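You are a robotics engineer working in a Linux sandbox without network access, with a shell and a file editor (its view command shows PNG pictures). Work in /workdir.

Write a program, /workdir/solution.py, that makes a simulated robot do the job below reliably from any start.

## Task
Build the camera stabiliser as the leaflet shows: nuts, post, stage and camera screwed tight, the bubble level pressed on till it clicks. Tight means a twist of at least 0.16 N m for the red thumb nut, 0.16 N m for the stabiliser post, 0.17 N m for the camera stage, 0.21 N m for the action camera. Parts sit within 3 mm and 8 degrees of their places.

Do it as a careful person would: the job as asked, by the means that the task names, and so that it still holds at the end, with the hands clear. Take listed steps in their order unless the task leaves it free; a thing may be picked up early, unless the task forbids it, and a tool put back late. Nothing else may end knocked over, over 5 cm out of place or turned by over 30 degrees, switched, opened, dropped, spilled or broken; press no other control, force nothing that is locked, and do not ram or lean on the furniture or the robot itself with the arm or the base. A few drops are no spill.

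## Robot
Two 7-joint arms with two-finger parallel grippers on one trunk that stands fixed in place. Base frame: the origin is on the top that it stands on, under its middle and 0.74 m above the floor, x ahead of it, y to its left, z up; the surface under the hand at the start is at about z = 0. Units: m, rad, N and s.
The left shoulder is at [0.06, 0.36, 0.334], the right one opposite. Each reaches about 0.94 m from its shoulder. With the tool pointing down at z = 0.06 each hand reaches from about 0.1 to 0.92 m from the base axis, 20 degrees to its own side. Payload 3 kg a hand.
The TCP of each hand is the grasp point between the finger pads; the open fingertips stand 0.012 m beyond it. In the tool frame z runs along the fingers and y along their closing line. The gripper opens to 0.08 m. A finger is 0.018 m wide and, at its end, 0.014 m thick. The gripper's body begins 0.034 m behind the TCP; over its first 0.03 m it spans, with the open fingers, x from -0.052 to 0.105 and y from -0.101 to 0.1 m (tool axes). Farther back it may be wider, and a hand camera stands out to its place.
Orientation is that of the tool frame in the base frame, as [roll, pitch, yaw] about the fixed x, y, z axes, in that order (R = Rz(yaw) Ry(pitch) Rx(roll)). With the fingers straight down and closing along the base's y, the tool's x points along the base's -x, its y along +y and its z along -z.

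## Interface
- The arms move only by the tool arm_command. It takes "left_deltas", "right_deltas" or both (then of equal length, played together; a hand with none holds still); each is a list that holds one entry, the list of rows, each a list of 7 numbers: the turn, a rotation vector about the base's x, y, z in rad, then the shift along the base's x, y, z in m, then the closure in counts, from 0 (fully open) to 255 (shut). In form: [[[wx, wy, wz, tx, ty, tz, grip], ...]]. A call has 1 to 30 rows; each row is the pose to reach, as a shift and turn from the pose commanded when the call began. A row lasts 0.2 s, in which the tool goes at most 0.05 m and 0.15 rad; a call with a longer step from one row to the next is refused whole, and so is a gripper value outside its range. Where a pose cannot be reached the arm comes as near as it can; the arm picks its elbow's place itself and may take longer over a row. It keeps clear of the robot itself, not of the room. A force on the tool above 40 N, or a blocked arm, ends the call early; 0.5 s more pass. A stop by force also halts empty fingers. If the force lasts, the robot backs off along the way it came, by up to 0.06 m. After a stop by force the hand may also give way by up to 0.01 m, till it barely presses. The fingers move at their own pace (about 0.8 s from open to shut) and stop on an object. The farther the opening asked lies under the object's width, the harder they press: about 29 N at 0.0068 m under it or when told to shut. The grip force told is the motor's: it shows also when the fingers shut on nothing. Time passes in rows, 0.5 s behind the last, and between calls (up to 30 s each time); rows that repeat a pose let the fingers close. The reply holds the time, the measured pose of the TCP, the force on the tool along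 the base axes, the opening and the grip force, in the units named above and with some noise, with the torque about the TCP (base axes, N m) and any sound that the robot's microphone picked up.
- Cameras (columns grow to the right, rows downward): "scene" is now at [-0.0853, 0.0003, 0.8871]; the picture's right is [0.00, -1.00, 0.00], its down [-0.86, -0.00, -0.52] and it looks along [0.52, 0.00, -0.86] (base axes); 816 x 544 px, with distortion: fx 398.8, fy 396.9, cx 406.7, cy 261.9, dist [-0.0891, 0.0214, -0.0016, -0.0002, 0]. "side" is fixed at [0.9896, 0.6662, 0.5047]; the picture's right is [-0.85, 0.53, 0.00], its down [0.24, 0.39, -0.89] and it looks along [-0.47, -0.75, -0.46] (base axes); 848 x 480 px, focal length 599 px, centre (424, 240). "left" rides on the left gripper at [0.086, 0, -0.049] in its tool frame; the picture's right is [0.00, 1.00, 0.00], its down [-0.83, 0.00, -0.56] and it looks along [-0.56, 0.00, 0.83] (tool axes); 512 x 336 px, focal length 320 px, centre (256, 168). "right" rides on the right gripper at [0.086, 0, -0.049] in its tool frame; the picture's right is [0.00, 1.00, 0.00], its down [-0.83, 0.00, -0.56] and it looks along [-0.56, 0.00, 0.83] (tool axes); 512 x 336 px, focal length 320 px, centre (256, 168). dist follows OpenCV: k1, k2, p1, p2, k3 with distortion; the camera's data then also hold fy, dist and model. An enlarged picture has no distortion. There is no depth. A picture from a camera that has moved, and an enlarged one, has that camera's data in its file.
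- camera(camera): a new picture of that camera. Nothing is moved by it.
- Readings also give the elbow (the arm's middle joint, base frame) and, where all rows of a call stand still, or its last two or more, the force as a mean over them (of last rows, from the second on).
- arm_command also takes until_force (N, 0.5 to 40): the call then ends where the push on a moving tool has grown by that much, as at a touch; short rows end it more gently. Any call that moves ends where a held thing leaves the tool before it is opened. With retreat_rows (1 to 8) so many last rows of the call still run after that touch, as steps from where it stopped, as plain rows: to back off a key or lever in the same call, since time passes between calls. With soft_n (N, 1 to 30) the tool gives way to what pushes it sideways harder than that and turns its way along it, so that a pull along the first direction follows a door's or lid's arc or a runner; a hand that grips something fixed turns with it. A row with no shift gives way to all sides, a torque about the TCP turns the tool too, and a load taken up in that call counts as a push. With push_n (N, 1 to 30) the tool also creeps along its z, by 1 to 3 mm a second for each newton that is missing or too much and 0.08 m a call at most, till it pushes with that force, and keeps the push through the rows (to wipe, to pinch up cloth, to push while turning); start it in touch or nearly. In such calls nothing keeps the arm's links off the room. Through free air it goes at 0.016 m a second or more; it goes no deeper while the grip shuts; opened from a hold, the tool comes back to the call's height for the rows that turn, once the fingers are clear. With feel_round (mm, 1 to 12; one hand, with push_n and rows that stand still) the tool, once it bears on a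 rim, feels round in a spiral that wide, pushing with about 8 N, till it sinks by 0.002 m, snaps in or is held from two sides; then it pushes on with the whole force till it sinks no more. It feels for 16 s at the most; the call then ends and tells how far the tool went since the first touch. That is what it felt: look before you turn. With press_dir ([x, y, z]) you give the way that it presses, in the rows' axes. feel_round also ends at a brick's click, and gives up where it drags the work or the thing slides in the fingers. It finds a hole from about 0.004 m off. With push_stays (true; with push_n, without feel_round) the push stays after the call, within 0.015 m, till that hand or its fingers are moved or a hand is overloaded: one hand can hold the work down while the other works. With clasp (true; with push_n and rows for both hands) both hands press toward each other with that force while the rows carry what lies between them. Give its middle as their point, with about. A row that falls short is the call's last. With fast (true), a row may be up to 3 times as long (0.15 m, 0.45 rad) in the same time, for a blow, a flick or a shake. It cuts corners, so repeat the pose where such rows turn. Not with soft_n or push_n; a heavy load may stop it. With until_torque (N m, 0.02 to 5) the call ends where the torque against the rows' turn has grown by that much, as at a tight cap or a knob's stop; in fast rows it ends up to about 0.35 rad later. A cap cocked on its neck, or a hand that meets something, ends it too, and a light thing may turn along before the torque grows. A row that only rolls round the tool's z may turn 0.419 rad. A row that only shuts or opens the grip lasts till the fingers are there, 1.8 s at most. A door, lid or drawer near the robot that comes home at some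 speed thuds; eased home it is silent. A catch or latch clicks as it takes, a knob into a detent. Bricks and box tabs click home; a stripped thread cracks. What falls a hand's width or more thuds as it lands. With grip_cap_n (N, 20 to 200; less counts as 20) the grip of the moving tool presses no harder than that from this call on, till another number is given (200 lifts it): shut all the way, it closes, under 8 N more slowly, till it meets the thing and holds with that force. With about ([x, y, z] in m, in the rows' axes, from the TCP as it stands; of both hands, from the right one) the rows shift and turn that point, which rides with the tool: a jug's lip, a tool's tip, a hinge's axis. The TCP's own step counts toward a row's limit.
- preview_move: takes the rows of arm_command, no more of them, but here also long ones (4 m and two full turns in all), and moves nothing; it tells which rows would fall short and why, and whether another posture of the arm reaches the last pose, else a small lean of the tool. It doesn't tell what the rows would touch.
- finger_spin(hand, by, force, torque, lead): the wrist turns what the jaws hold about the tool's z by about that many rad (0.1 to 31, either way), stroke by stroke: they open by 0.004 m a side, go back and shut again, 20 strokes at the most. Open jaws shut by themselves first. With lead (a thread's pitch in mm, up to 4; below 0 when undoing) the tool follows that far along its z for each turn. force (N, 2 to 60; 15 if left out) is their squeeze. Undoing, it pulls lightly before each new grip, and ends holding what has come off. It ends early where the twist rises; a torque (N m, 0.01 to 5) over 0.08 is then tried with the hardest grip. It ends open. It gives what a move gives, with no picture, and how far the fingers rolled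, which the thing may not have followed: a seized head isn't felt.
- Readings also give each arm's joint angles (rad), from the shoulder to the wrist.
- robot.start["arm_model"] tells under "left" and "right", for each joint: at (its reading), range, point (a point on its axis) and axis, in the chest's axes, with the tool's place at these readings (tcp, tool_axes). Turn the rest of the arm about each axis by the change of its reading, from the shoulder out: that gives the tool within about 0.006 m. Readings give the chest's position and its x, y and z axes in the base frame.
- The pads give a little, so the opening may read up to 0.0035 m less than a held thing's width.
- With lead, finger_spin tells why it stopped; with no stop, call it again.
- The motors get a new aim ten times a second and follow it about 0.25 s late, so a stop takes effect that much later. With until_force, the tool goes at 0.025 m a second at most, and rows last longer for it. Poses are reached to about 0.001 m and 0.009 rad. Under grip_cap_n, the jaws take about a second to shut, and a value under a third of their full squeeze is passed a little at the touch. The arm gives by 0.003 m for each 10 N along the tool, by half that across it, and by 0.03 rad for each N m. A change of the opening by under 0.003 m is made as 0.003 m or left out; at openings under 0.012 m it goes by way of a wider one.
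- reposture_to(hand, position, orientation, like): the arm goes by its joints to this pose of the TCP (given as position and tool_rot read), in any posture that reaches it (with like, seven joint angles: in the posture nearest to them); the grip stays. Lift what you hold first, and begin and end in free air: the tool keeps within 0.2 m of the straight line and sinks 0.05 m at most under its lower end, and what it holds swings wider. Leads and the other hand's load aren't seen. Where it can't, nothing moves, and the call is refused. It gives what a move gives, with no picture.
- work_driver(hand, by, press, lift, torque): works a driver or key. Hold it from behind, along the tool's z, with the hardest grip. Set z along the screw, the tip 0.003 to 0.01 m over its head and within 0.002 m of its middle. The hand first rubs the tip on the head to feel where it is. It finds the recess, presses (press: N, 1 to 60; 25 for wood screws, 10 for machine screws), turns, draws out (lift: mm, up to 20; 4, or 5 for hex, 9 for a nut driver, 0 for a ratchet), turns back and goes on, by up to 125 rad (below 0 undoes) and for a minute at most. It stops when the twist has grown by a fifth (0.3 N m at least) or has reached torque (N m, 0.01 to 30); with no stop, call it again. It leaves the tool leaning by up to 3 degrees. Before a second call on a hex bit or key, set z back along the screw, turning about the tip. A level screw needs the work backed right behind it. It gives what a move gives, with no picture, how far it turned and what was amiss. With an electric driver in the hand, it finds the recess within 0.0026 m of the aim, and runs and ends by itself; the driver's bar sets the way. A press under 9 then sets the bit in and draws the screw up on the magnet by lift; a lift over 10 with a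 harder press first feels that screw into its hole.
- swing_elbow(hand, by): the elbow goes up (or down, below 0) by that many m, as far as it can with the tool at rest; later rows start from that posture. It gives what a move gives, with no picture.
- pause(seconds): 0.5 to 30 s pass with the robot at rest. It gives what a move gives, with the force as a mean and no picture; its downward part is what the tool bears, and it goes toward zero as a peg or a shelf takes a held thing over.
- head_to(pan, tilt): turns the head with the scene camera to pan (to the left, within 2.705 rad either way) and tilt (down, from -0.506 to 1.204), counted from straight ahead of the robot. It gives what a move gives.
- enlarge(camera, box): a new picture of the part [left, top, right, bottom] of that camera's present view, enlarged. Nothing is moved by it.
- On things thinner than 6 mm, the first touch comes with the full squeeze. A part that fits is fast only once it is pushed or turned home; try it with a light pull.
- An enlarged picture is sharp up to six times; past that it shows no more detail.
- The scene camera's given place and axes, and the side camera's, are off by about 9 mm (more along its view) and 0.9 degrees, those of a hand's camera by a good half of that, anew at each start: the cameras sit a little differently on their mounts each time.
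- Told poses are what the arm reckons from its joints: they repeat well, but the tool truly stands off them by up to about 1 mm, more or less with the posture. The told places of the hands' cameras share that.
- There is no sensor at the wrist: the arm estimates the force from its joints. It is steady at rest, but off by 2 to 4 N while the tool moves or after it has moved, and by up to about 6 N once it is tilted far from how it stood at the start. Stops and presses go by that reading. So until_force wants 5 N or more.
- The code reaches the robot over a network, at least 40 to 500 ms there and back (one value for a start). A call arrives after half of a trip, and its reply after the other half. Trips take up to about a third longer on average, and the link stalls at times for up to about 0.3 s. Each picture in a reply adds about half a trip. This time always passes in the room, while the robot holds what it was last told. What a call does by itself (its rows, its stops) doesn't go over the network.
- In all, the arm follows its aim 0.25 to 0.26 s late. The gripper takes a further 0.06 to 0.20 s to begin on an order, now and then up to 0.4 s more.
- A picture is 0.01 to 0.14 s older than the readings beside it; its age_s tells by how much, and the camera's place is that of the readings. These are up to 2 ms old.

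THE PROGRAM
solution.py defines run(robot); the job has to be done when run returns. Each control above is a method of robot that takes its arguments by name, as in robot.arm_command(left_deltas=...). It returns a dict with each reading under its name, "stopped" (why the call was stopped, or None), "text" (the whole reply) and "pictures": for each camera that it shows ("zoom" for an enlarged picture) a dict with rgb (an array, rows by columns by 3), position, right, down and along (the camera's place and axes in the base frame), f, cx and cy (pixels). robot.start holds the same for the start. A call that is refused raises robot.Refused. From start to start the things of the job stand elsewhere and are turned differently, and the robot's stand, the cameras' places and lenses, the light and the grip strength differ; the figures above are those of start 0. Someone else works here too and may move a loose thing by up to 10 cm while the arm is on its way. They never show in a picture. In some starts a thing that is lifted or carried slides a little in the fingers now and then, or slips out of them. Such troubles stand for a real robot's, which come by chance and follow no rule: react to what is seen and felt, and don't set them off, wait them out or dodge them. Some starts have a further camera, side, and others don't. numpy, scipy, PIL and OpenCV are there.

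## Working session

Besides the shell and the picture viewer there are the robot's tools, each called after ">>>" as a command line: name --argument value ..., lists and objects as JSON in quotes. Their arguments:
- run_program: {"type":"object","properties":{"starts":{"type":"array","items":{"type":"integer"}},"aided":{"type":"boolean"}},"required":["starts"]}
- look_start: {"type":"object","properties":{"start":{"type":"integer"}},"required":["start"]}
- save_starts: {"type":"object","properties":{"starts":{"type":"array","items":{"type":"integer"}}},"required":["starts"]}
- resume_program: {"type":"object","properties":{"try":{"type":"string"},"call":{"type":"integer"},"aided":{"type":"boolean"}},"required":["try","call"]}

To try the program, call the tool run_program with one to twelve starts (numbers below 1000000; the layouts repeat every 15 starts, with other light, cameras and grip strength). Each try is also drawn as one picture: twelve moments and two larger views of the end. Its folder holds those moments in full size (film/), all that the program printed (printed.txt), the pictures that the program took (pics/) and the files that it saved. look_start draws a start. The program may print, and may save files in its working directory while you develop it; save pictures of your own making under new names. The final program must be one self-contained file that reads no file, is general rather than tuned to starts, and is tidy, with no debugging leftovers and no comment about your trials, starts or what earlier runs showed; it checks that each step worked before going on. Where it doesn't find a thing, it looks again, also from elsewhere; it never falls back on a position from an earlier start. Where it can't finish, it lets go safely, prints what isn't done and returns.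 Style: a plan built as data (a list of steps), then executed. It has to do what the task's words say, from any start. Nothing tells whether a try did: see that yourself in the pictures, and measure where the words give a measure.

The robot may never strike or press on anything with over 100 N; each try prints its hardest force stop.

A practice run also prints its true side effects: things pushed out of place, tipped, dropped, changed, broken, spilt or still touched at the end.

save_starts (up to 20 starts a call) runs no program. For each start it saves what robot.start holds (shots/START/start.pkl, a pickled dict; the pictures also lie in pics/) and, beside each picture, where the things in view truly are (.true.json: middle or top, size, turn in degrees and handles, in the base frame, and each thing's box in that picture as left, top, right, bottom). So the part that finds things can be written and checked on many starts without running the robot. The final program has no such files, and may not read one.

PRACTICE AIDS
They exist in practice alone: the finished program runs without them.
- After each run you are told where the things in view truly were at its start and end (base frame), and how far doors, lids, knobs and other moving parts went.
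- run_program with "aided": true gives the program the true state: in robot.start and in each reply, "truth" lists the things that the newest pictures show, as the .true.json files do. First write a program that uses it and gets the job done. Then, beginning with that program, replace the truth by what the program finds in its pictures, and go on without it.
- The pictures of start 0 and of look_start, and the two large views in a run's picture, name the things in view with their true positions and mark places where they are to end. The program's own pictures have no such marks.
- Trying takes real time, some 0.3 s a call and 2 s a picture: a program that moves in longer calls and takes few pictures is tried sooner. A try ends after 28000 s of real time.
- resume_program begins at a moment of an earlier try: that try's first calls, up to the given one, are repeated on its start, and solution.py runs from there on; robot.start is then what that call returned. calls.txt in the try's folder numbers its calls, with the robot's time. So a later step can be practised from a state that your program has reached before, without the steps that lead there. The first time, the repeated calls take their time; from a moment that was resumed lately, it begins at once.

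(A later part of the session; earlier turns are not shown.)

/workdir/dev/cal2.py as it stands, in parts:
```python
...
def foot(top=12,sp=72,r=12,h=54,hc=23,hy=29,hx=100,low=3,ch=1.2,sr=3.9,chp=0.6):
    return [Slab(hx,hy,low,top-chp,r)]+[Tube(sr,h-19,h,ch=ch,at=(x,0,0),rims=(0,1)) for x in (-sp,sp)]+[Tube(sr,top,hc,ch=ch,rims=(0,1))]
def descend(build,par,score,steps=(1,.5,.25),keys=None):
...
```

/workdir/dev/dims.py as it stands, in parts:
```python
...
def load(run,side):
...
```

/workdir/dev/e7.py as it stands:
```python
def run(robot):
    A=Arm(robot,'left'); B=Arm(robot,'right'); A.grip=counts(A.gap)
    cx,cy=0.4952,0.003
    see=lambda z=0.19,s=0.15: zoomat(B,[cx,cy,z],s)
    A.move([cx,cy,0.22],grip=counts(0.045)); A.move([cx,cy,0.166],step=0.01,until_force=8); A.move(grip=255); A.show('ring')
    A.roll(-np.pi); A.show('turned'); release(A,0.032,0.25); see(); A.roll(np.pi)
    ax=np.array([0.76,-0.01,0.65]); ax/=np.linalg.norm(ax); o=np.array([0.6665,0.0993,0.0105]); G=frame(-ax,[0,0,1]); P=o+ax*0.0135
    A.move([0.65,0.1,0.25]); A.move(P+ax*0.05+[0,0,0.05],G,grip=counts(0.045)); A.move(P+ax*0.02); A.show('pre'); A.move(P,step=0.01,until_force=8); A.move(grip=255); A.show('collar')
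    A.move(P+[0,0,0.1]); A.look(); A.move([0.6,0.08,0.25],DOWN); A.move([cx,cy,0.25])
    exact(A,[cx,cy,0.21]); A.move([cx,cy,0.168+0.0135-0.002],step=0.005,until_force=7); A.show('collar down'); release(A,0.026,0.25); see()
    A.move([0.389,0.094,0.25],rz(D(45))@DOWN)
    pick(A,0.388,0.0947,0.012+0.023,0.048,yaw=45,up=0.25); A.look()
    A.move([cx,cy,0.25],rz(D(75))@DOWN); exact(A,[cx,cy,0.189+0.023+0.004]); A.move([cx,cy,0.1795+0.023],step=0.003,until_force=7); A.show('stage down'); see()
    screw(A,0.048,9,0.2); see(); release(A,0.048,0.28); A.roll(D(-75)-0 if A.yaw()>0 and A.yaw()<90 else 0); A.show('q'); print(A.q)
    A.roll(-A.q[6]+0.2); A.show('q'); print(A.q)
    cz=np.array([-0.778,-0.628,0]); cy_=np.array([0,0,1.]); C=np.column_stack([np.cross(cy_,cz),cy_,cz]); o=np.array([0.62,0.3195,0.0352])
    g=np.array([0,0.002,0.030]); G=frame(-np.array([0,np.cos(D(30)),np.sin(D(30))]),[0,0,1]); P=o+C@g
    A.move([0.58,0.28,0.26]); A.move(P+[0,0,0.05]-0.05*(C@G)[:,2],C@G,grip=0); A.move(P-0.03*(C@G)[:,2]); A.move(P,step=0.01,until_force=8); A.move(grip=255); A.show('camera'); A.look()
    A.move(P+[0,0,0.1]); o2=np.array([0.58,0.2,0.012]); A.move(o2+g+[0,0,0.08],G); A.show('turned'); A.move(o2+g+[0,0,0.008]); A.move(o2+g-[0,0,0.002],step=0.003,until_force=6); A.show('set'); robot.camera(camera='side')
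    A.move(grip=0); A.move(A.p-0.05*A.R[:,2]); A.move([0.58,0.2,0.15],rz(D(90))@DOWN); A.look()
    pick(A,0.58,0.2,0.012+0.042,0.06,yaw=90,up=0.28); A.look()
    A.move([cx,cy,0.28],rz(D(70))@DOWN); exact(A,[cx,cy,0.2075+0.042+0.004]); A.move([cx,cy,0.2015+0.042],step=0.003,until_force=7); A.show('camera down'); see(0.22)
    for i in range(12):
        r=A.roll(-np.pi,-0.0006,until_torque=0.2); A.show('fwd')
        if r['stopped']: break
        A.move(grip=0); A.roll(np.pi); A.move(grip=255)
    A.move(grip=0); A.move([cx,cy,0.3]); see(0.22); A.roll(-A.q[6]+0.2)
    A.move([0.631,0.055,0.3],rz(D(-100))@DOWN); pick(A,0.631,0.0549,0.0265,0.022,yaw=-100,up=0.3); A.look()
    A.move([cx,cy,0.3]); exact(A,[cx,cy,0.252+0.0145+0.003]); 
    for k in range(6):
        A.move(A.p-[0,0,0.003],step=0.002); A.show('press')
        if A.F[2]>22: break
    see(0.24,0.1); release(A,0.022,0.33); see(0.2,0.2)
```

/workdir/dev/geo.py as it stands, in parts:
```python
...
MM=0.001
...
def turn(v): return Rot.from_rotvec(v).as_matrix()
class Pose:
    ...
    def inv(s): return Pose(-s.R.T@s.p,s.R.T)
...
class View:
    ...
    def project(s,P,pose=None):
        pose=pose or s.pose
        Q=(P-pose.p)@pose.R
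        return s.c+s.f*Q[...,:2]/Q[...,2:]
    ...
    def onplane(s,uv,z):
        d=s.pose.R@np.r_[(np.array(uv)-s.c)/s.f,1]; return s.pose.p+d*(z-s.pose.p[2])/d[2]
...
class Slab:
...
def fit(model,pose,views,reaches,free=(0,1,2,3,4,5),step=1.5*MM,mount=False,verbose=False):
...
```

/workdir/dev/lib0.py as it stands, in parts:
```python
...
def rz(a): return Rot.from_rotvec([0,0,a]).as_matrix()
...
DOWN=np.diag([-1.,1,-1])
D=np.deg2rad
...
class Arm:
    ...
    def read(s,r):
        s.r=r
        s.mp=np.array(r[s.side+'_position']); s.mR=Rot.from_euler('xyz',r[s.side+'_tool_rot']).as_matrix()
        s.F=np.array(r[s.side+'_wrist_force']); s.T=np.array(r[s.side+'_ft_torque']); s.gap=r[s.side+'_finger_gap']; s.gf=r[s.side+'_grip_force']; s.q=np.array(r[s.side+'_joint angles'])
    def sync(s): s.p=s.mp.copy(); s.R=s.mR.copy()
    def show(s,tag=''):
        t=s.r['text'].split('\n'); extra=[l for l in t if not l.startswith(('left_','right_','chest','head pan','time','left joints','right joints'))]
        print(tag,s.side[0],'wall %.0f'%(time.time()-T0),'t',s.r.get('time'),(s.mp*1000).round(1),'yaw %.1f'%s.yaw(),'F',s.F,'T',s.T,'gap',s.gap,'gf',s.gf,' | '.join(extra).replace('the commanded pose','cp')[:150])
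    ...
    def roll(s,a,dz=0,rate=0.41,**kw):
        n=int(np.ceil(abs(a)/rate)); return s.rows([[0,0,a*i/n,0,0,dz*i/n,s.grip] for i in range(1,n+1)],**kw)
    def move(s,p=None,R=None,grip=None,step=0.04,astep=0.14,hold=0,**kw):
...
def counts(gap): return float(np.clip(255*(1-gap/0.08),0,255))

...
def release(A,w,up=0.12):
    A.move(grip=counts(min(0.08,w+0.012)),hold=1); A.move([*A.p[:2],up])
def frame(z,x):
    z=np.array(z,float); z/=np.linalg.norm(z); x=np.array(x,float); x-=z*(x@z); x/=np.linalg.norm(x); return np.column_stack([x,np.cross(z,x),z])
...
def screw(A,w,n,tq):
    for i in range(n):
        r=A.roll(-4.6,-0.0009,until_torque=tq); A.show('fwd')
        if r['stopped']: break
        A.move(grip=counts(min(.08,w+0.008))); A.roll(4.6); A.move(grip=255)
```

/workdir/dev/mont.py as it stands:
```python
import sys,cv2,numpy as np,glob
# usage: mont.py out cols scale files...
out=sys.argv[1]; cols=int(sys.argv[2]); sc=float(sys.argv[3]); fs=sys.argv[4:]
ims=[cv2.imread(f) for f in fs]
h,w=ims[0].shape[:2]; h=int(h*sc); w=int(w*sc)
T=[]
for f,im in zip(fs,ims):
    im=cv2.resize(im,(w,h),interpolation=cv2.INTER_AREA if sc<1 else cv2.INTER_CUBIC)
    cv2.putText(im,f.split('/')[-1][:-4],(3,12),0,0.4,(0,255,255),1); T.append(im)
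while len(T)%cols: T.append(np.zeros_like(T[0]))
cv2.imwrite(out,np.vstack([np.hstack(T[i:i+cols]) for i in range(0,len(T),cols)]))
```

>>> resume_program --try "runs/009_start10" --call 91

```text
start 10: the program crashed; ended at 252 s after 45 calls; force stops 0; side effects: none; picture: runs/010_start10/film.png
truly, at the start (base frame, m): large counterweight middle [0.392, -0.093, 0.017], turned 114.0 degrees; large counterweight middle [0.374, -0.181, 0.017], turned 74.0 degrees; small counterweight middle [0.565, -0.338, 0.017], turned 143.0 degrees; large counterweight middle [0.404, -0.25, 0.017], turned 14.0 degrees; large counterweight middle [0.608, -0.132, 0.017], turned -1.0 degrees; small counterweight middle [0.65, -0.049, 0.017], turned -141.0 degrees; bearing ring middle [0.459, 0.349, 0.016], turned 58.0 degrees; gimbal handle middle [0.568, 0.166, 0.026], turned -97.0 degrees; top collar middle [0.671, 0.098, 0.013], turned 57.0 degrees; red thumb nut middle [0.463, -0.392, 0.007], turned 39.0 degrees; red thumb nut middle [0.566, -0.27, 0.019], turned 37.0 degrees; stabiliser post middle [0.41, 0.2, 0.095], turned 90.0 degrees; camera stage middle [0.389, 0.094, 0.026], turned 94.0 degrees; action camera middle [0.601, 0.302, 0.032], turned -51.0 degrees; bubble level middle [0.631, 0.054, 0.019], turned 126.0 degrees; stabiliser foot middle [0.495, 0.0, 0.039], turned 90.0 degrees
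truly, at the end (base frame, m): large counterweight middle [0.392, -0.093, 0.017], turned 114.0 degrees; large counterweight middle [0.374, -0.181, 0.017], turned 74.0 degrees; small counterweight middle [0.565, -0.338, 0.017], turned 143.0 degrees; large counterweight middle [0.404, -0.25, 0.017], turned 14.0 degrees; large counterweight middle [0.608, -0.132, 0.017], turned -1.0 degrees; small counterweight middle [0.65, -0.049, 0.017], turned -141.0 degrees; bearing ring middle [0.495, 0.003, 0.143], turned -180.0 degrees; gimbal handle middle [0.52, 0.005, 0.127], turned 94.0 degrees; top collar middle [0.671, 0.098, 0.013], turned 56.0 degrees; red thumb nut middle [0.463, -0.392, 0.007], turned 39.0 degrees; red thumb nut middle [0.566, -0.27, 0.019], turned 37.0 degrees; stabiliser post middle [0.495, 0.003, 0.107], turned 157.0 degrees; camera stage middle [0.495, 0.003, 0.196], turned 140.0 degrees; action camera middle [0.601, 0.302, 0.032], turned -51.0 degrees; bubble level middle [0.631, 0.054, 0.019], turned 126.0 degrees; stabiliser foot middle [0.495, 0.003, 0.039], turned 75.0 degrees
2  1.1 -0.5] T [-0.15  0.17 -0.04] gap 0.0313 gf 29.4 
pre l wall 109 t 200.0 [670.5 100.4  79.1] yaw -0.5 F [ 1.8 -0.1  0.2] T [0.03 0.07 0.03] gap 0.0443 gf 0.0 
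collar l wall 111 t 203.0 [654.9 100.3  65.2] yaw -0.5 F [ 0.6  0.  -1.8] T [0.05 0.22 0.04] gap 0.0 gf 19.4 
collar down l wall 119 t 213.0 [495.8   2.9 203. ] yaw 0.1 F [0.  1.4 2.2] T [-0.2   0.03 -0.06] gap 0.0 gf 19.2 stopped in row 4 (left hand): the force on the tool changed by as much as was asked; cp now lies on the row's line, as far along as the tool got
gripped l wall 132 t 226.7 [387.8  94.4  34.6] yaw 45.1 F [0.4 1.2 1.1] T [-0.09 -0.02  0.01] gap 0.047 gf 29.2 
lifted l wall 135 t 228.7 [386.6  95.2 250. ] yaw 45.1 F [ 0.3  0.9 -1. ] T [-0.23 -0.09 -0.1 ] gap 0.047 gf 28.6 
stage down l wall 144 t 235.2 [495.3   2.9 205.7] yaw 75.0 F [ 0.9 -1.   0. ] T [ 0.    0.23 -0.01] gap 0.047 gf 28.7 stopped in row 5 (left hand): the force on the tool changed by as much as was asked; cp now lies on the row's line, as far along as the tool got
fwd l wall 159 t 239.3 [494.9   3.1 204.9] yaw 171.9 F [ 1.7  0.4 -0.7] T [-0.44  0.32 -0.06] gap 0.047 gf 28.4 
fwd l wall 173 t 247.7 [495.    3.2 204.5] yaw -3.5 F [ 0.5 -0.3  0. ] T [ 0.02 -0.08 -0.15] gap 0.047 gf 29.0 stopped in row 5 (left hand): the torque grew by the amount asked; cp is now the measured one
Traceback (most recent call last):
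  File "solution.py", line 94, in run
    screw(A,0.048,9,0.2); see(); release(A,0.048,0.28); A.roll(D(-75)-0 if A.yaw()>0 and A.yaw()<90 else 0); A.show('q'); print(A.q)
                                                        ~~~~~~^^^^^^^^^^^^^^^^^^^^^^^^^^^^^^^^^^^^^^^^^^^^^
  File "solution.py", line 29, in roll
    n=int(np.ceil(abs(a)/rate)); return s.rows([[0,0,a*i/n,0,0,dz*i/n,s.grip] for i in range(1,n+1)],**kw)
                                        ~~~~~~^^^^^^^^^^^^^^^^^^^^^^^^^^^^^^^^^^^^^^^^^^^^^^^^^^^^^^^^^^^^
  File "solution.py", line 24, in rows
    r=s.robot.arm_command(**{s.side+'_deltas':[rows]},**kw); s.read(r); s.grip=rows[-1][6]
Refused: the rows must be a list of 1 to 30 entries
```

```bash
cd /workdir; d=$(ls -d runs/* | tail -1); echo $d; tail -1 $d/calls.txt; head -22 $d/printed.txt | cut -c1-170; python3 dev/mont.py tmp/m.png 4 0.75 $(ls $d/pics/*.png | grep -v 000_ | tail -16)
```

```text
runs/010_start10
135 251.0 s arm_command
ring l wall 89 t 186.5 [495.3   3.2 165.9] yaw -0.0 F [ 0.7  0.9 -0.1] T [-0.13  0.08  0.1 ] gap 0.0313 gf 28.9 
turned l wall 99 t 189.0 [494.3   3.2 166.1] yaw -179.9 F [ 1.2  1.1 -0.5] T [-0.15  0.17 -0.04] gap 0.0313 gf 29.4 
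pre l wall 109 t 200.0 [670.5 100.4  79.1] yaw -0.5 F [ 1.8 -0.1  0.2] T [0.03 0.07 0.03] gap 0.0443 gf 0.0 
collar l wall 111 t 203.0 [654.9 100.3  65.2] yaw -0.5 F [ 0.6  0.  -1.8] T [0.05 0.22 0.04] gap 0.0 gf 19.4 
collar down l wall 119 t 213.0 [495.8   2.9 203. ] yaw 0.1 F [0.  1.4 2.2] T [-0.2   0.03 -0.06] gap 0.0 gf 19.2 stopped in row 4 (left hand): the force on the tool chang
gripped l wall 132 t 226.7 [387.8  94.4  34.6] yaw 45.1 F [0.4 1.2 1.1] T [-0.09 -0.02  0.01] gap 0.047 gf 29.2 
lifted l wall 135 t 228.7 [386.6  95.2 250. ] yaw 45.1 F [ 0.3  0.9 -1. ] T [-0.23 -0.09 -0.1 ] gap 0.047 gf 28.6 
stage down l wall 144 t 235.2 [495.3   2.9 205.7] yaw 75.0 F [ 0.9 -1.   0. ] T [ 0.    0.23 -0.01] gap 0.047 gf 28.7 stopped in row 5 (left hand): the force on the tool 
fwd l wall 159 t 239.3 [494.9   3.1 204.9] yaw 171.9 F [ 1.7  0.4 -0.7] T [-0.44  0.32 -0.06] gap 0.047 gf 28.4 
fwd l wall 173 t 247.7 [495.    3.2 204.5] yaw -3.5 F [ 0.5 -0.3  0. ] T [ 0.02 -0.08 -0.15] gap 0.047 gf 29.0 stopped in row 5 (left hand): the torque grew by the amount
Traceback (most recent call last):
  File "solution.py", line 94, in run
    screw(A,0.048,9,0.2); see(); release(A,0.048,0.28); A.roll(D(-75)-0 if A.yaw()>0 and A.yaw()<90 else 0); A.show('q'); print(A.q)
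                                                        ~~~~~~^^^^^^^^^^^^^^^^^^^^^^^^^^^^^^^^^^^^^^^^^^^^^
  File "solution.py", line 29, in roll
    n=int(np.ceil(abs(a)/rate)); return s.rows([[0,0,a*i/n,0,0,dz*i/n,s.grip] for i in range(1,n+1)],**kw)
                                        ~~~~~~^^^^^^^^^^^^^^^^^^^^^^^^^^^^^^^^^^^^^^^^^^^^^^^^^^^^^^^^^^^^
  File "solution.py", line 24, in rows
```

View /workdir/tmp/m.png

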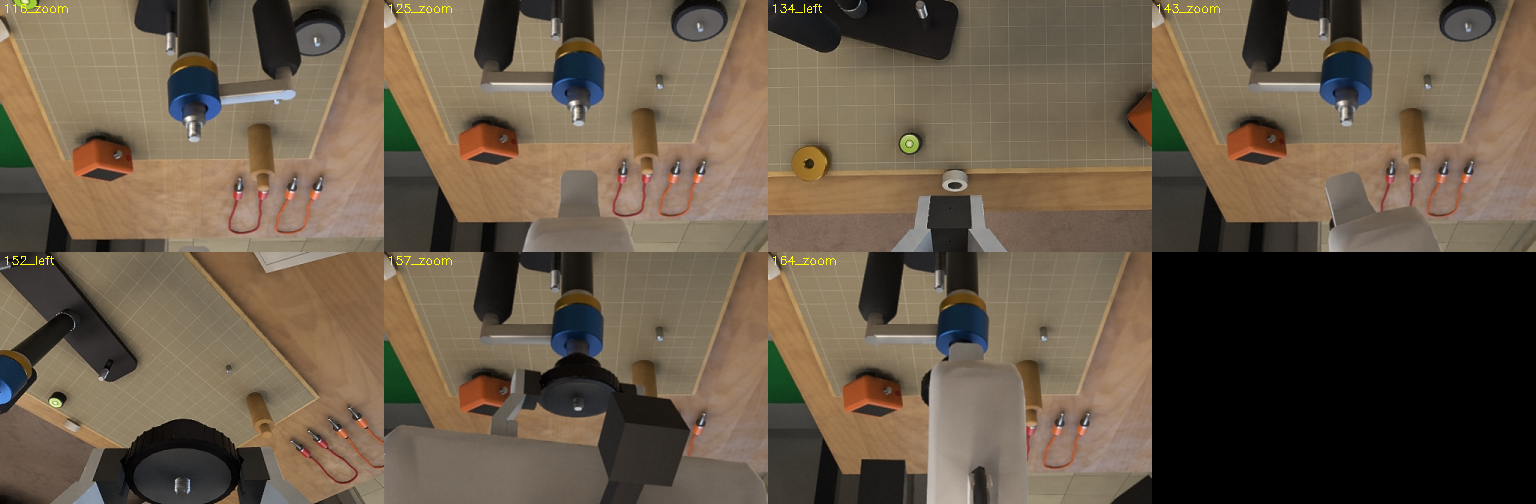

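```bash
cd /workdir; python3 - <<'E'
s=open('dev/e7.py').read()
a=s.index("    A.move([cx,cy,0.22],grip=counts(0.045))"); b=s.index("    cz=np.array")
s=s[:a]+"""    u=np.array([np.cos(D(75)),np.sin(D(75)),0]); P=np.array([0.495,0.003,0.029])-0.088*u
    G=frame(u*0.77-np.array([0,0,0.64]),[0,0,1]); B.move(P-0.07*G[:,2]+[0,0,0.03],G,grip=0); B.move(P-0.03*G[:,2]); B.move(P,step=0.01,until_force=8); B.move(grip=255); B.show('hold')
    see=lambda *a: robot.enlarge(camera='side',box=[340,130,620,330])
    A.roll(1.2-A.q[6]); A.move([cx,cy,0.23],grip=counts(0.058)); A.move([cx,cy,0.2045],step=0.01); A.move(grip=255); print(A.q)
    screw(A,0.048,9,0.35)
    for i in range(3): A.roll(-0.03); A.show('creep')
    see(); release(A,0.048,0.28); A.roll(-A.q[6]+0.2); A.show('q'); print(A.q)
"""+s[b:]
s=s.replace("until_torque=0.2); A.show('fwd')","until_torque=0.35); A.show('fwd')")
s=s.replace("    A.move(grip=0); A.move([cx,cy,0.3]); see(0.22)","    for i in range(3): A.roll(-0.02); A.show('creep')\n    A.move(grip=0); A.move([cx,cy,0.3]); see(0.22)")
open('dev/e7.py','w').write(s)
E
cat dev/lib0.py dev/e7.py > solution.py
```

```text
(no output)
```

>>> resume_program --try "runs/010_start10" --call 135

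```text
start 10: the program ran to its end; ended at 433 s after 104 calls; force stops 0; side effects: rig foot is still touched; picture: runs/011_start10/film.png
truly, at the start (base frame, m): large counterweight middle [0.392, -0.093, 0.017], turned 114.0 degrees; large counterweight middle [0.374, -0.181, 0.017], turned 74.0 degrees; small counterweight middle [0.565, -0.338, 0.017], turned 143.0 degrees; large counterweight middle [0.404, -0.25, 0.017], turned 14.0 degrees; large counterweight middle [0.608, -0.132, 0.017], turned -1.0 degrees; small counterweight middle [0.65, -0.049, 0.017], turned -141.0 degrees; bearing ring middle [0.459, 0.349, 0.016], turned 58.0 degrees; gimbal handle middle [0.568, 0.166, 0.026], turned -97.0 degrees; top collar middle [0.671, 0.098, 0.013], turned 57.0 degrees; red thumb nut middle [0.463, -0.392, 0.007], turned 39.0 degrees; red thumb nut middle [0.566, -0.27, 0.019], turned 37.0 degrees; stabiliser post middle [0.41, 0.2, 0.095], turned 90.0 degrees; camera stage middle [0.389, 0.094, 0.026], turned 94.0 degrees; action camera middle [0.601, 0.302, 0.032], turned -51.0 degrees; bubble level middle [0.631, 0.054, 0.019], turned 126.0 degrees; stabiliser foot middle [0.495, 0.0, 0.039], turned 90.0 degrees
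truly, at the end (base frame, m): large counterweight middle [0.392, -0.093, 0.017], turned 114.0 degrees; large counterweight middle [0.374, -0.181, 0.017], turned 74.0 degrees; small counterweight middle [0.565, -0.338, 0.017], turned 143.0 degrees; large counterweight middle [0.404, -0.25, 0.017], turned 14.0 degrees; large counterweight middle [0.608, -0.132, 0.017], turned -1.0 degrees; small counterweight middle [0.65, -0.049, 0.017], turned -141.0 degrees; bearing ring middle [0.496, 0.002, 0.143], turned 180.0 degrees; gimbal handle middle [0.52, 0.005, 0.126], turned 98.0 degrees; top collar middle [0.672, 0.098, 0.013], turned 57.0 degrees; red thumb nut middle [0.463, -0.392, 0.007], turned 39.0 degrees; red thumb nut middle [0.566, -0.27, 0.019], turned 37.0 degrees; stabiliser post middle [0.496, 0.001, 0.107], turned 154.0 degrees; camera stage middle [0.496, 0.001, 0.193], turned 120.0 degrees; action camera middle [0.493, 0.003, 0.227], turned -116.0 degrees; bubble level middle [0.631, 0.054, 0.019], turned 126.0 degrees; stabiliser foot middle [0.496, 0.001, 0.039], turned 74.0 degrees
8.3 
fwd l wall 506 t 361.5 [494.8   1.2 247.3] yaw -110.1 F [ 1.  -4.7 -1.4] T [-0.17  0.04  0.  ] gap 0.0608 gf 29.1 
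fwd l wall 541 t 370.6 [494.6   1.3 247. ] yaw -110.2 F [-0.3 -4.7 -1.2] T [0.03 0.05 0.07] gap 0.0605 gf 29.0 
fwd l wall 578 t 379.8 [494.8   1.8 245.9] yaw -110.3 F [-0.5 -3.5 -0.1] T [-0.25  0.11  0.1 ] gap 0.0602 gf 28.5 
fwd l wall 615 t 389.2 [494.7   1.5 245.6] yaw -110.1 F [ 0.5 -3.5 -0.5] T [ 0.    0.38 -0.01] gap 0.0599 gf 29.0 
fwd l wall 646 t 396.8 [495.9   2.2 244.7] yaw -27.2 F [ 0.1 -0.5 -2.5] T [-0.05 -0.36  0.26] gap 0.0602 gf 18.5 stopped in row 6 (left hand): the torque grew by the amount asked; cp is now the measured one
creep l wall 650 t 397.8 [495.2   2.4 244.6] yaw -27.5 F [ 0.2 -0.4 -2.2] T [-0.2  -0.04  0.54] gap 0.0599 gf 28.6 
creep l wall 654 t 398.8 [495.4   2.4 244.6] yaw -28.0 F [ 0.7 -1.5 -1.9] T [-0.19  0.    1.  ] gap 0.0599 gf 28.2 
creep l wall 659 t 399.9 [495.7   2.2 244.6] yaw -28.6 F [ 0.7 -1.8 -2.3] T [-0.15 -0.04  1.34] gap 0.0599 gf 28.8 
gripped l wall 713 t 414.9 [636.1  51.8  90. ] yaw -100.0 F [0.  1.  0.3] T [-0.24  0.11 -0.09] gap 0.0 gf 22.7 the left forearm leant on something, up to 9 N | hardest press of base, trunk or arm so far: 42 N | stops so far: 2
lifted l wall 720 t 416.9 [630.   55.2 298.8] yaw -100.0 F [1.3 1.4 0.1] T [-0.18  0.22 -0.13] gap 0.0 gf 22.9 hardest press of base, trunk or arm so far: 42 N | stops so far: 2
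press l wall 739 t 422.5 [495.1   3.4 266.5] yaw -100.0 F [ 0.   0.  -1.1] T [-0.07  0.07  0.04] gap 0.0 gf 22.6 hardest press of base, trunk or arm so far: 42 N | stops so far: 2
press l wall 743 t 423.7 [495.1   3.4 265. ] yaw -100.0 F [-0.2  0.2  1.3] T [-0.06  0.    0.06] gap 0.0 gf 22.8 hardest press of base, trunk or arm so far: 42 N | stops so far: 2
press l wall 748 t 425.0 [495.5   3.2 264.9] yaw -100.0 F [-1.6  1.   7.4] T [-0.04  0.    0.07] gap 0.0 gf 22.9 hardest press of base, trunk or arm so far: 42 N | stops so far: 2
press l wall 753 t 426.2 [496.3   2.8 265. ] yaw -100.0 F [-1.9  3.  14.3] T [-0.13  0.04  0.02] gap 0.0 gf 22.7 hardest press of base, trunk or arm so far: 42 N | stops so far: 2
press l wall 758 t 427.4 [496.7   2.6 265.1] yaw -100.0 F [-1.2  3.3 18.1] T [-0.12  0.04  0.01] gap 0.0 gf 22.2 hardest press of base, trunk or arm so far: 42 N | stops so far: 2
press l wall 763 t 428.6 [496.6   2.6 265. ] yaw -100.0 F [-2.7  4.7 26. ] T [0.   0.12 0.  ] gap 0.0 gf 23.0 hardest press of base, trunk or arm so far: 42 N | stops so far: 2
```

```bash
cd /workdir; d=$(ls -d runs/* | tail -1); echo $d; tail -1 $d/calls.txt; head -20 $d/printed.txt | cut -c1-170; python3 dev/mont.py tmp/m.png 4 0.45 $(ls $d/pics/*.png | grep -v 000_ | tail -12)
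```

```text
runs/011_start10
239 432.8 s enlarge
hold r wall 103 t 261.6 [471.9 -82.6  28.9] yaw -99.9 F [ 0.2 -0.3  1.7] T [-0.19  0.1   0.01] gap 0.0578 gf 29.1 the right upper arm leant on something, up to 5 N
[ 0.237  0.232  0.459  2.152 -0.145  0.787  1.248]
fwd l wall 144 t 270.4 [494.8   3.3 203.3] yaw 122.7 F [ 0.6 -0.8  1.1] T [ 0.03  0.02 -0.04] gap 0.047 gf 28.1 
fwd l wall 185 t 280.4 [495.    3.2 201.8] yaw 122.9 F [ 1.2  0.6 -0.3] T [-0.07  0.1  -0.08] gap 0.047 gf 29.0 
fwd l wall 225 t 289.8 [494.3   2.5 202.3] yaw 169.7 F [ 0.1  1.3 -0.1] T [-0.24  0.06 -0.08] gap 0.047 gf 28.0 stopped in row 12 (left hand): the torque grew by the amou
creep l wall 230 t 290.8 [494.4   2.8 202.2] yaw 168.3 F [ 0.5  0.6 -0.7] T [-0.04 -0.05  0.14] gap 0.047 gf 28.3 
creep l wall 234 t 291.9 [494.5   2.8 202.2] yaw 166.9 F [ 0.  -0.3 -1. ] T [ 0.05 -0.01  0.18] gap 0.047 gf 28.3 
creep l wall 239 t 292.9 [494.5   2.9 202.2] yaw 165.1 F [-0.7 -0.2  0.9] T [ 0.07 -0.18  0.13] gap 0.047 gf 27.6 
q l wall 260 t 298.2 [494.6   2.8 279.6] yaw -38.3 F [ 0.2  0.6 -0.9] T [ 0.02 -0.03 -0.08] gap 0.0599 gf 0.0 
[-0.08   0.138  0.787  2.086 -0.112  0.96   0.098]
camera l wall 305 t 310.9 [597.3 301.   36.5] yaw 43.2 F [-1.   0.2 -0.4] T [-0.14 -0.13 -0.1 ] gap 0.0656 gf 28.7 
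turned l wall 328 t 316.2 [581.  201.5 121.9] yaw 89.9 F [ 1.5 -0.1 -2.8] T [-0.18  0.12 -0.25] gap 0.0656 gf 28.7 
set l wall 339 t 319.3 [580.8 201.9  41.7] yaw 90.0 F [-0.1  1.1 -1.6] T [-0.4   0.23  0.  ] gap 0.0656 gf 29.0 stopped in row 4 (left hand): the force on the tool change
gripped l wall 390 t 333.4 [579.3 200.4  53.6] yaw 90.3 F [ 2.2  0.8 -0.5] T [-0.22  0.13 -0.01] gap 0.0645 gf 29.0 
lifted l wall 399 t 335.4 [579.5 200.6 280.4] yaw 90.2 F [ 0.5 -0.6 -2.1] T [ 0.01 -0.07 -0.12] gap 0.0645 gf 28.8 
camera down l wall 427 t 342.0 [495.9   2.7 248.8] yaw 70.2 F [ 1.1 -0.6  1.2] T [0.05 0.12 0.05] gap 0.0643 gf 27.5 stopped in row 4 (left hand): the force on the tool c
fwd l wall 442 t 344.9 [495.3   2.7 247.9] yaw -109.9 F [-1.5  0.7 -3.3] T [-0.23  0.13 -0.12] gap 0.061 gf 26.5 
fwd l wall 474 t 353.1 [495.1   1.7 247.9] yaw -110.3 F [ 0.  -3.   0.3] T [-0.08  0.24 -0.07] gap 0.061 gf 28.3 
fwd l wall 506 t 361.5 [494.8   1.2 247.3] yaw -110.1 F [ 1.  -4.7 -1.4] T [-0.17  0.04  0.  ] gap 0.0608 gf 29.1 
fwd l wall 541 t 370.6 [494.6   1.3 247. ] yaw -110.2 F [-0.3 -4.7 -1.2] T [0.03 0.05 0.07] gap 0.0605 gf 29.0 
```

View /workdir/tmp/m.png

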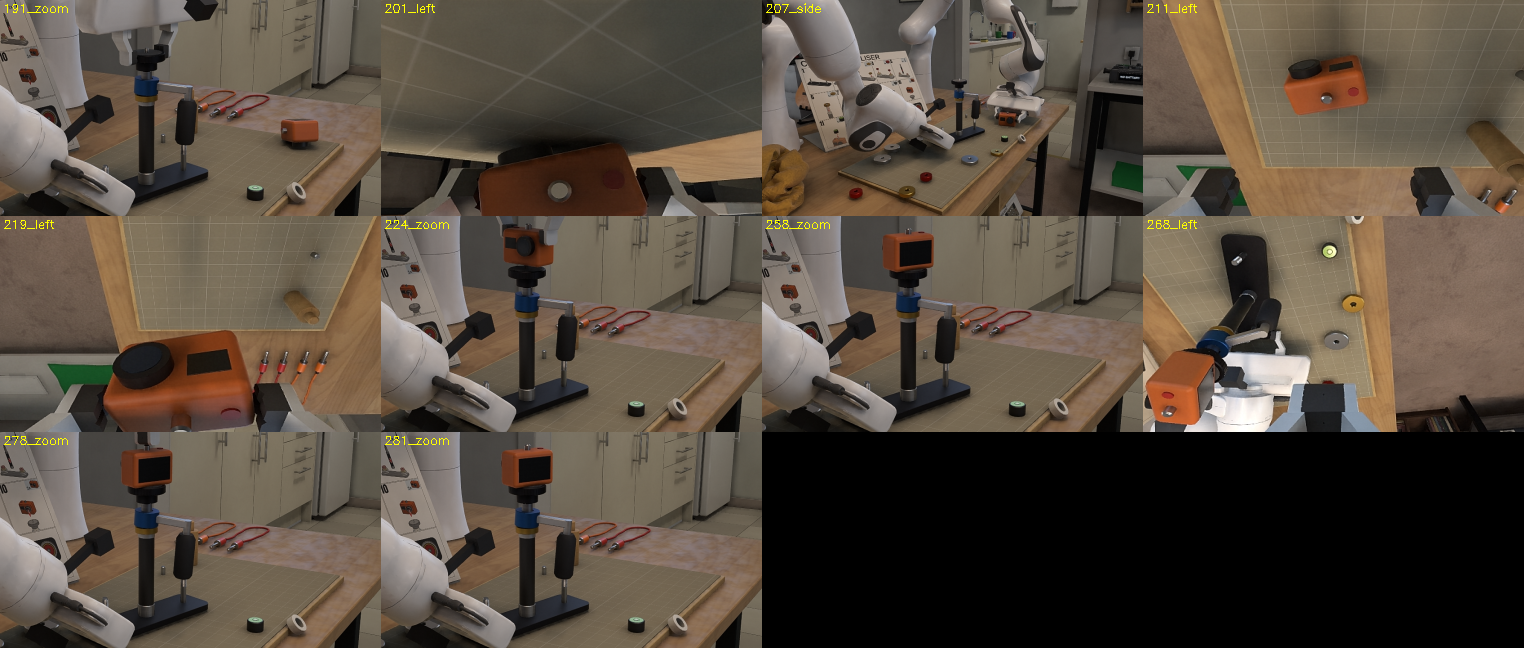

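```bash
cd /workdir; grep -ci "crack\|click\|thud" runs/011_start10/printed.txt; cat > dev/e8.py <<'E'
def run(robot):
    L=Arm(robot,'left'); B=Arm(robot,'right'); log=[]
    rng=np.random.default_rng(1)
    for A,sg,O in ((B,-1,L),(L,1,B)):
        O.move([0.4,-sg*0.55,0.4],DOWN)
        for i in range(22):
            p=np.array([rng.uniform(.32,.65),sg*rng.uniform(-.05,.42),rng.uniform(.3,.36)])
            az=rng.uniform(-np.pi,np.pi); tl=D(rng.choice([0,0,20,45,65])); 
            if tl>0.5: az=D(rng.uniform(-20,40))+(0 if sg>0 else np.pi)+np.pi*(rng.random()<0); 
            R=Rot.from_rotvec(-tl*np.array([np.cos(az),np.sin(az),0])).as_matrix()@rz(-sg*D(rng.uniform(-60,110)))@DOWN
            q0,p0,R0,t0=A.q.copy(),A.p.copy(),A.R.copy(),A.r['time']
            r=A.move(p,R); log.append((A.side,q0,p0,R0,p,R,A.q.copy(),A.mp.copy(),A.mR.copy(),r['time']-t0))
            if np.linalg.norm(A.mp-p)>0.004: A.show('short'); A.sync()
            if i%7==6: q=A.q.copy(); A.read(robot.pause(seconds=2)); print('drift',A.q-q)
    pickle.dump((robot.start['arm_model'],log),open('log.pkl','wb'))
    L.move([0.45,0.45,0.35],DOWN)
    for rate,fast in ((0.41,False),(0.44,True)):
        L.roll(1.9-L.q[6]); L.show('r'); L.roll(-5.4,rate=rate,fast=fast); L.show('rolled'); print(L.q)
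    L.roll(2.5)
    try:
        rows=[[*Rot.from_rotvec([0,0,0.14*i]).as_rotvec(),0,0,0.001*i,0] for i in range(1,4)]; L.rows(rows); L.show('x')
        rows=[[*Rot.from_matrix(rz(-0.14*i)).as_rotvec(),0,0,0.001*i,0] for i in range(1,26)]; L.rows(rows); L.show('wrap')
    except robot.Refused as e: print('refused',e)
    L.roll(3); L.rows([[0,0,0,0,0,0,100]]+[[0,0,-.41*i,0,0,0,100] for i in range(1,8)]+[[0,0,-.41*7,0,0,0,120]]); L.show('combo')
    try: L.rows([[0,0,.41*i,0,0,-0.0001*i,120] for i in range(1,8)]); L.show('lead')
    except robot.Refused as e: print('refused',e)
    r=robot.arm_command(left_deltas=[[[0,0,0,0,0,0.0,120]]]); print(r['text'])
    print(robot.preview_move(left_deltas=[[[0,0,0,0.5,0,0,0]]]))
E
cat dev/lib0.py dev/e8.py > solution.py
cat > dev/meas.py <<'E'
import sys,pickle; sys.path.insert(0,'dev')
from geo import *
from cal2 import foot,descend
def mount(run,side):
    log=pickle.load(open(f'runs/{run}/log.pkl','rb'))
    V=[View(l[4]) for l in log if l[0] in('cal','foot') and l[1]==side]
    T,q=fit(foot(),Pose([0.495,0,0.012],turn(Z*np.pi/2)),V,[12,10,8,5,3,2,1,1],free=(0,1,2,5),mount=True,step=2*MM)
    return V,V[0].told.inv()@V[0].pose
import json
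def pic(f):
    d=json.load(open(f+'.json')); d['rgb']=cv2.imread(f+'.png')[...,::-1]; return d
VL,fl=mount('005_start0','left'); VR,fr=mount('005_start0','right')
v=View(pic('runs/004_start0/pics/010_left'),fl)
s=View(pic('runs/003_start0/pics/003_zoom'))
for uv in ((96,125),(490,125)): print('leaflet foot',v.onplane(np.array(uv)/1.3,0.002).round(3))
# top edge from known card plane: solve with equal width
def ray(v,uv): return v.pose.R@np.r_[(np.array(uv)-v.c)/v.f,1]
a=v.onplane(np.array((490,125))/1.3,0.002); d=ray(v,np.array((490,408))/1.3); print('top',(v.pose.p+d*(a[1]-v.pose.p[1])/d[1]).round(3))
def mat(hx=165,hy=345,ins=4): return [Slab(hx,hy,0,12,1,rims=(0,1)),Slab(hx-ins,hy-ins,11,12,1,rims=(0,1))]
V=[x for x in VL+VR if x.f<330]
T=Pose([.5,0,0]); T,q=fit(mat(),T,V,[6,4,2,2],free=(0,1,5),step=5*MM)
par=descend(mat,dict(hx=165,hy=345,ins=4),lambda m:fit(m,T,V,[3,2,1],free=(0,1,5),step=5*MM)[1],steps=(2,1)); print(fit(mat(**par),T,V,[3,2,1],free=(0,1,5),step=5*MM)[0].p)
log=pickle.load(open('runs/006_start10/log.pkl','rb'))
g=[l for l in log if l[0] in('grip','L')]
for i,(name,ax) in enumerate((('front',1),('side',0),('zoom',0))):
    v=View(g[2*i][4]); H=Pose(g[2*i+1][1],g[2*i+1][2])
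    a,b=np.meshgrid(np.arange(-150,150,.6),np.arange(-290,30,.6)); P=np.zeros(a.shape+(3,)); P[...,ax]=a*MM; P[...,2]=b*MM
    uv=v.project(H(P)).astype('f4'); im=cv2.remap(v.rgb[...,::-1].copy(),uv,None,cv2.INTER_CUBIC)
    for k in range(-150,150,50): im[::3,int((k+150)/.6)]=(0,255,255)
    for k in range(-250,30,50): im[int((k+290)/.6),::3]=(0,255,255)
    cv2.imwrite(f'tmp/h{i}.png',im)
cv2.imwrite('tmp/m.png',np.hstack([cv2.imread(f'tmp/h{i}.png') for i in range(3)]))
E
python3 dev/meas.py
```

```text
0
leaflet foot [0.254 0.253 0.002]
leaflet foot [ 0.258 -0.174  0.002]
top [ 0.105 -0.174  0.267]
2 0.071 {'hx': 167, 'hy': 349, 'ins': 4}
1 0.075 {'hx': 166, 'hy': 349, 'ins': 5}
[0.49892747 0.00089316 0.        ]
```

View /workdir/tmp/m.png

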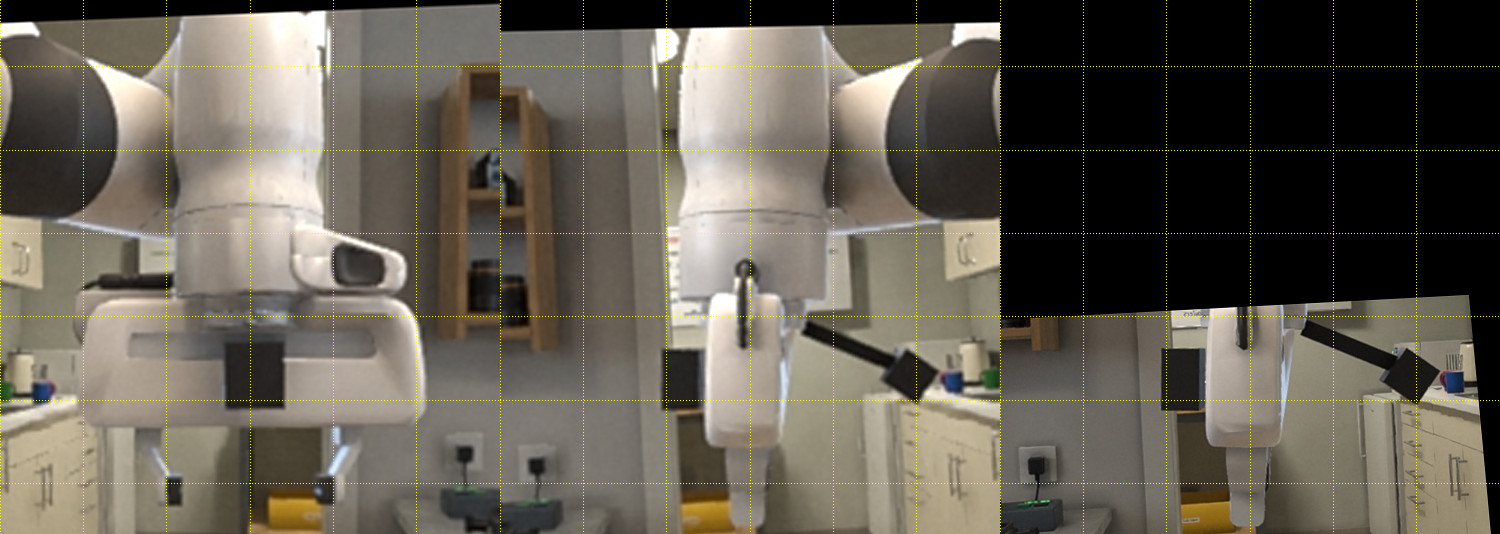

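>>> run_program --starts '[10]'

```text
start 10: the program ran to its end; ended at 183 s after 65 calls; force stops 0; side effects: none; picture: runs/012_start10/film.png
truly, at the start (base frame, m): large counterweight middle [0.392, -0.093, 0.017], turned 114.0 degrees; large counterweight middle [0.374, -0.181, 0.017], turned 74.0 degrees; small counterweight middle [0.565, -0.338, 0.017], turned 143.0 degrees; large counterweight middle [0.404, -0.25, 0.017], turned 14.0 degrees; large counterweight middle [0.608, -0.132, 0.017], turned -1.0 degrees; small counterweight middle [0.65, -0.049, 0.017], turned -141.0 degrees; bearing ring middle [0.459, 0.349, 0.016], turned 58.0 degrees; gimbal handle middle [0.568, 0.166, 0.026], turned -97.0 degrees; top collar middle [0.671, 0.098, 0.013], turned 57.0 degrees; red thumb nut middle [0.463, -0.392, 0.007], turned 39.0 degrees; red thumb nut middle [0.566, -0.27, 0.019], turned 37.0 degrees; stabiliser post middle [0.41, 0.2, 0.095], turned 90.0 degrees; camera stage middle [0.389, 0.094, 0.026], turned 94.0 degrees; action camera middle [0.601, 0.302, 0.032], turned -51.0 degrees; bubble level middle [0.631, 0.054, 0.019], turned 126.0 degrees; stabiliser foot middle [0.495, 0.0, 0.039], turned 90.0 degrees
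truly, at the end (base frame, m): large counterweight middle [0.392, -0.093, 0.017], turned 114.0 degrees; large counterweight middle [0.374, -0.181, 0.017], turned 74.0 degrees; small counterweight middle [0.565, -0.338, 0.017], turned 143.0 degrees; large counterweight middle [0.404, -0.25, 0.017], turned 14.0 degrees; large counterweight middle [0.608, -0.132, 0.017], turned -1.0 degrees; small counterweight middle [0.65, -0.049, 0.017], turned -141.0 degrees; bearing ring middle [0.459, 0.349, 0.016], turned 58.0 degrees; gimbal handle middle [0.568, 0.166, 0.026], turned -97.0 degrees; top collar middle [0.671, 0.098, 0.013], turned 57.0 degrees; red thumb nut middle [0.463, -0.392, 0.007], turned 39.0 degrees; red thumb nut middle [0.566, -0.27, 0.019], turned 37.0 degrees; stabiliser post middle [0.41, 0.2, 0.095], turned 90.0 degrees; camera stage middle [0.389, 0.094, 0.026], turned 94.0 degrees; action camera middle [0.601, 0.302, 0.032], turned -51.0 degrees; bubble level middle [0.631, 0.054, 0.019], turned 126.0 degrees; red patch plug middle [0.433, 0.439, 0.007], turned -25.0 degrees
  0.     0.    -0.002 -0.001  0.002]
drift [ 0.     0.     0.     0.002 -0.001 -0.002  0.   ]
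drift [-0.002  0.002  0.001 -0.005 -0.003  0.005  0.002]
drift [ 0.     0.    -0.002  0.003  0.    -0.002  0.004]
drift [-0.002  0.002  0.004 -0.002  0.     0.001  0.003]
r l wall 98 t 152.5 [450.6 448.7 349.6] yaw 121.7 F [ 1.  -0.5 -0.4] T [0.01 0.13 0.15] gap 0.0799 gf 0.0 
rolled l wall 100 t 156.2 [450.4 448.4 349.7] yaw 172.0 F [ 0.6  0.5 -0.7] T [-0.08  0.03 -0.09] gap 0.0799 gf 0.1 
[ 0.391 -0.552 -0.552  2.489 -0.304  1.154 -3.246]
r l wall 102 t 160.4 [450.2 449.6 349.9] yaw 106.8 F [ 1.5  0.2 -1. ] T [-0.14  0.1  -0.01] gap 0.0799 gf 0.0 
rolled l wall 105 t 163.8 [450.2 449.5 349.5] yaw 156.9 F [0.8 0.4 0.4] T [-0.06  0.09 -0.08] gap 0.0799 gf 0.2 
[ 0.447 -0.571 -0.602  2.485 -0.337  1.164 -3.485]
x l wall 107 t 167.5 [450.  449.9 353.3] yaw -35.1 F [ 0.6  1.1 -0.5] T [-0.22  0.   -0.07] gap 0.0799 gf 0.1 
wrap l wall 111 t 173.4 [450.  449.5 377.4] yaw 124.1 F [1.2 0.  0.1] T [-0.03  0.12 -0.04] gap 0.0799 gf 0.0 
combo l wall 115 t 179.5 [449.9 449.6 377.6] yaw 131.6 F [ 0.9  0.3 -0.2] T [-0.07  0.07  0.1 ] gap 0.0421 gf 0.1 
lead l wall 117 t 181.7 [450.4 449.5 376.6] yaw -63.5 F [ 0.8  0.1 -0.1] T [ 0.    0.05 -0.12] gap 0.0421 gf 0.1 
time: 182.7
left_position: [0.45, 0.4497, 0.3769]
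left_tool_rot: [-3.141, 0.0, 2.025]
left_wrist_force: [0.8, 0.5, 0.1]
left_mean force: [0.95, 0.56, 0.18]
left_ft_torque: [-0.08, 0.04, -0.11]
left_finger_gap: 0.0421
left_grip_force: 0.1
left_joint angles: [0.459, -0.593, -0.588, 2.429, -0.333, 1.243, -1.051]
left_elbow: [-0.0271, 0.4541, 0.6343]
right_position: [0.3993, -0.5503, 0.4001]
right_tool_rot: [-3.141, 0.0, -3.141]
right_wrist_force: [1.5, -0.7, 0.5]
right_mean force: [1.48, -0.75, 0.42]
right_ft_torque: [0.1, 0.21, -0.06]
right_finger_gap: 0.0799
right_grip_force: 0.0
right_joint angles: [0.01, -0.595, -0.433, 2.414, -0.248, 1.288, -0.284]
right_elbow: [-0.055, -0.3961, 0.6381]
left joints allow a turn about the tool's z of: [3.316, -3.491]
chest position: [0.0003, 0.0002, 0.3339]
chest axes: [[1.0, 0.0, 0.0], [0.0, 1.0, 0.0], [0.0, 0.0, 1.0]]
head pan, tilt: [0.028, 0.99]
{'stopped': None, 'text': 'left hand would fall short: row 1 (row 1: the arm is stretched; short by 0.133 m and 0.0 rad; no clear posture reaches the last pose from here)', 'left hand would fall short': 'row 1 (row 1: the arm is stretched; short by 0.133 m and 0.0 rad; no clear posture reaches the last pose from here)', 'pictures': {}}
```

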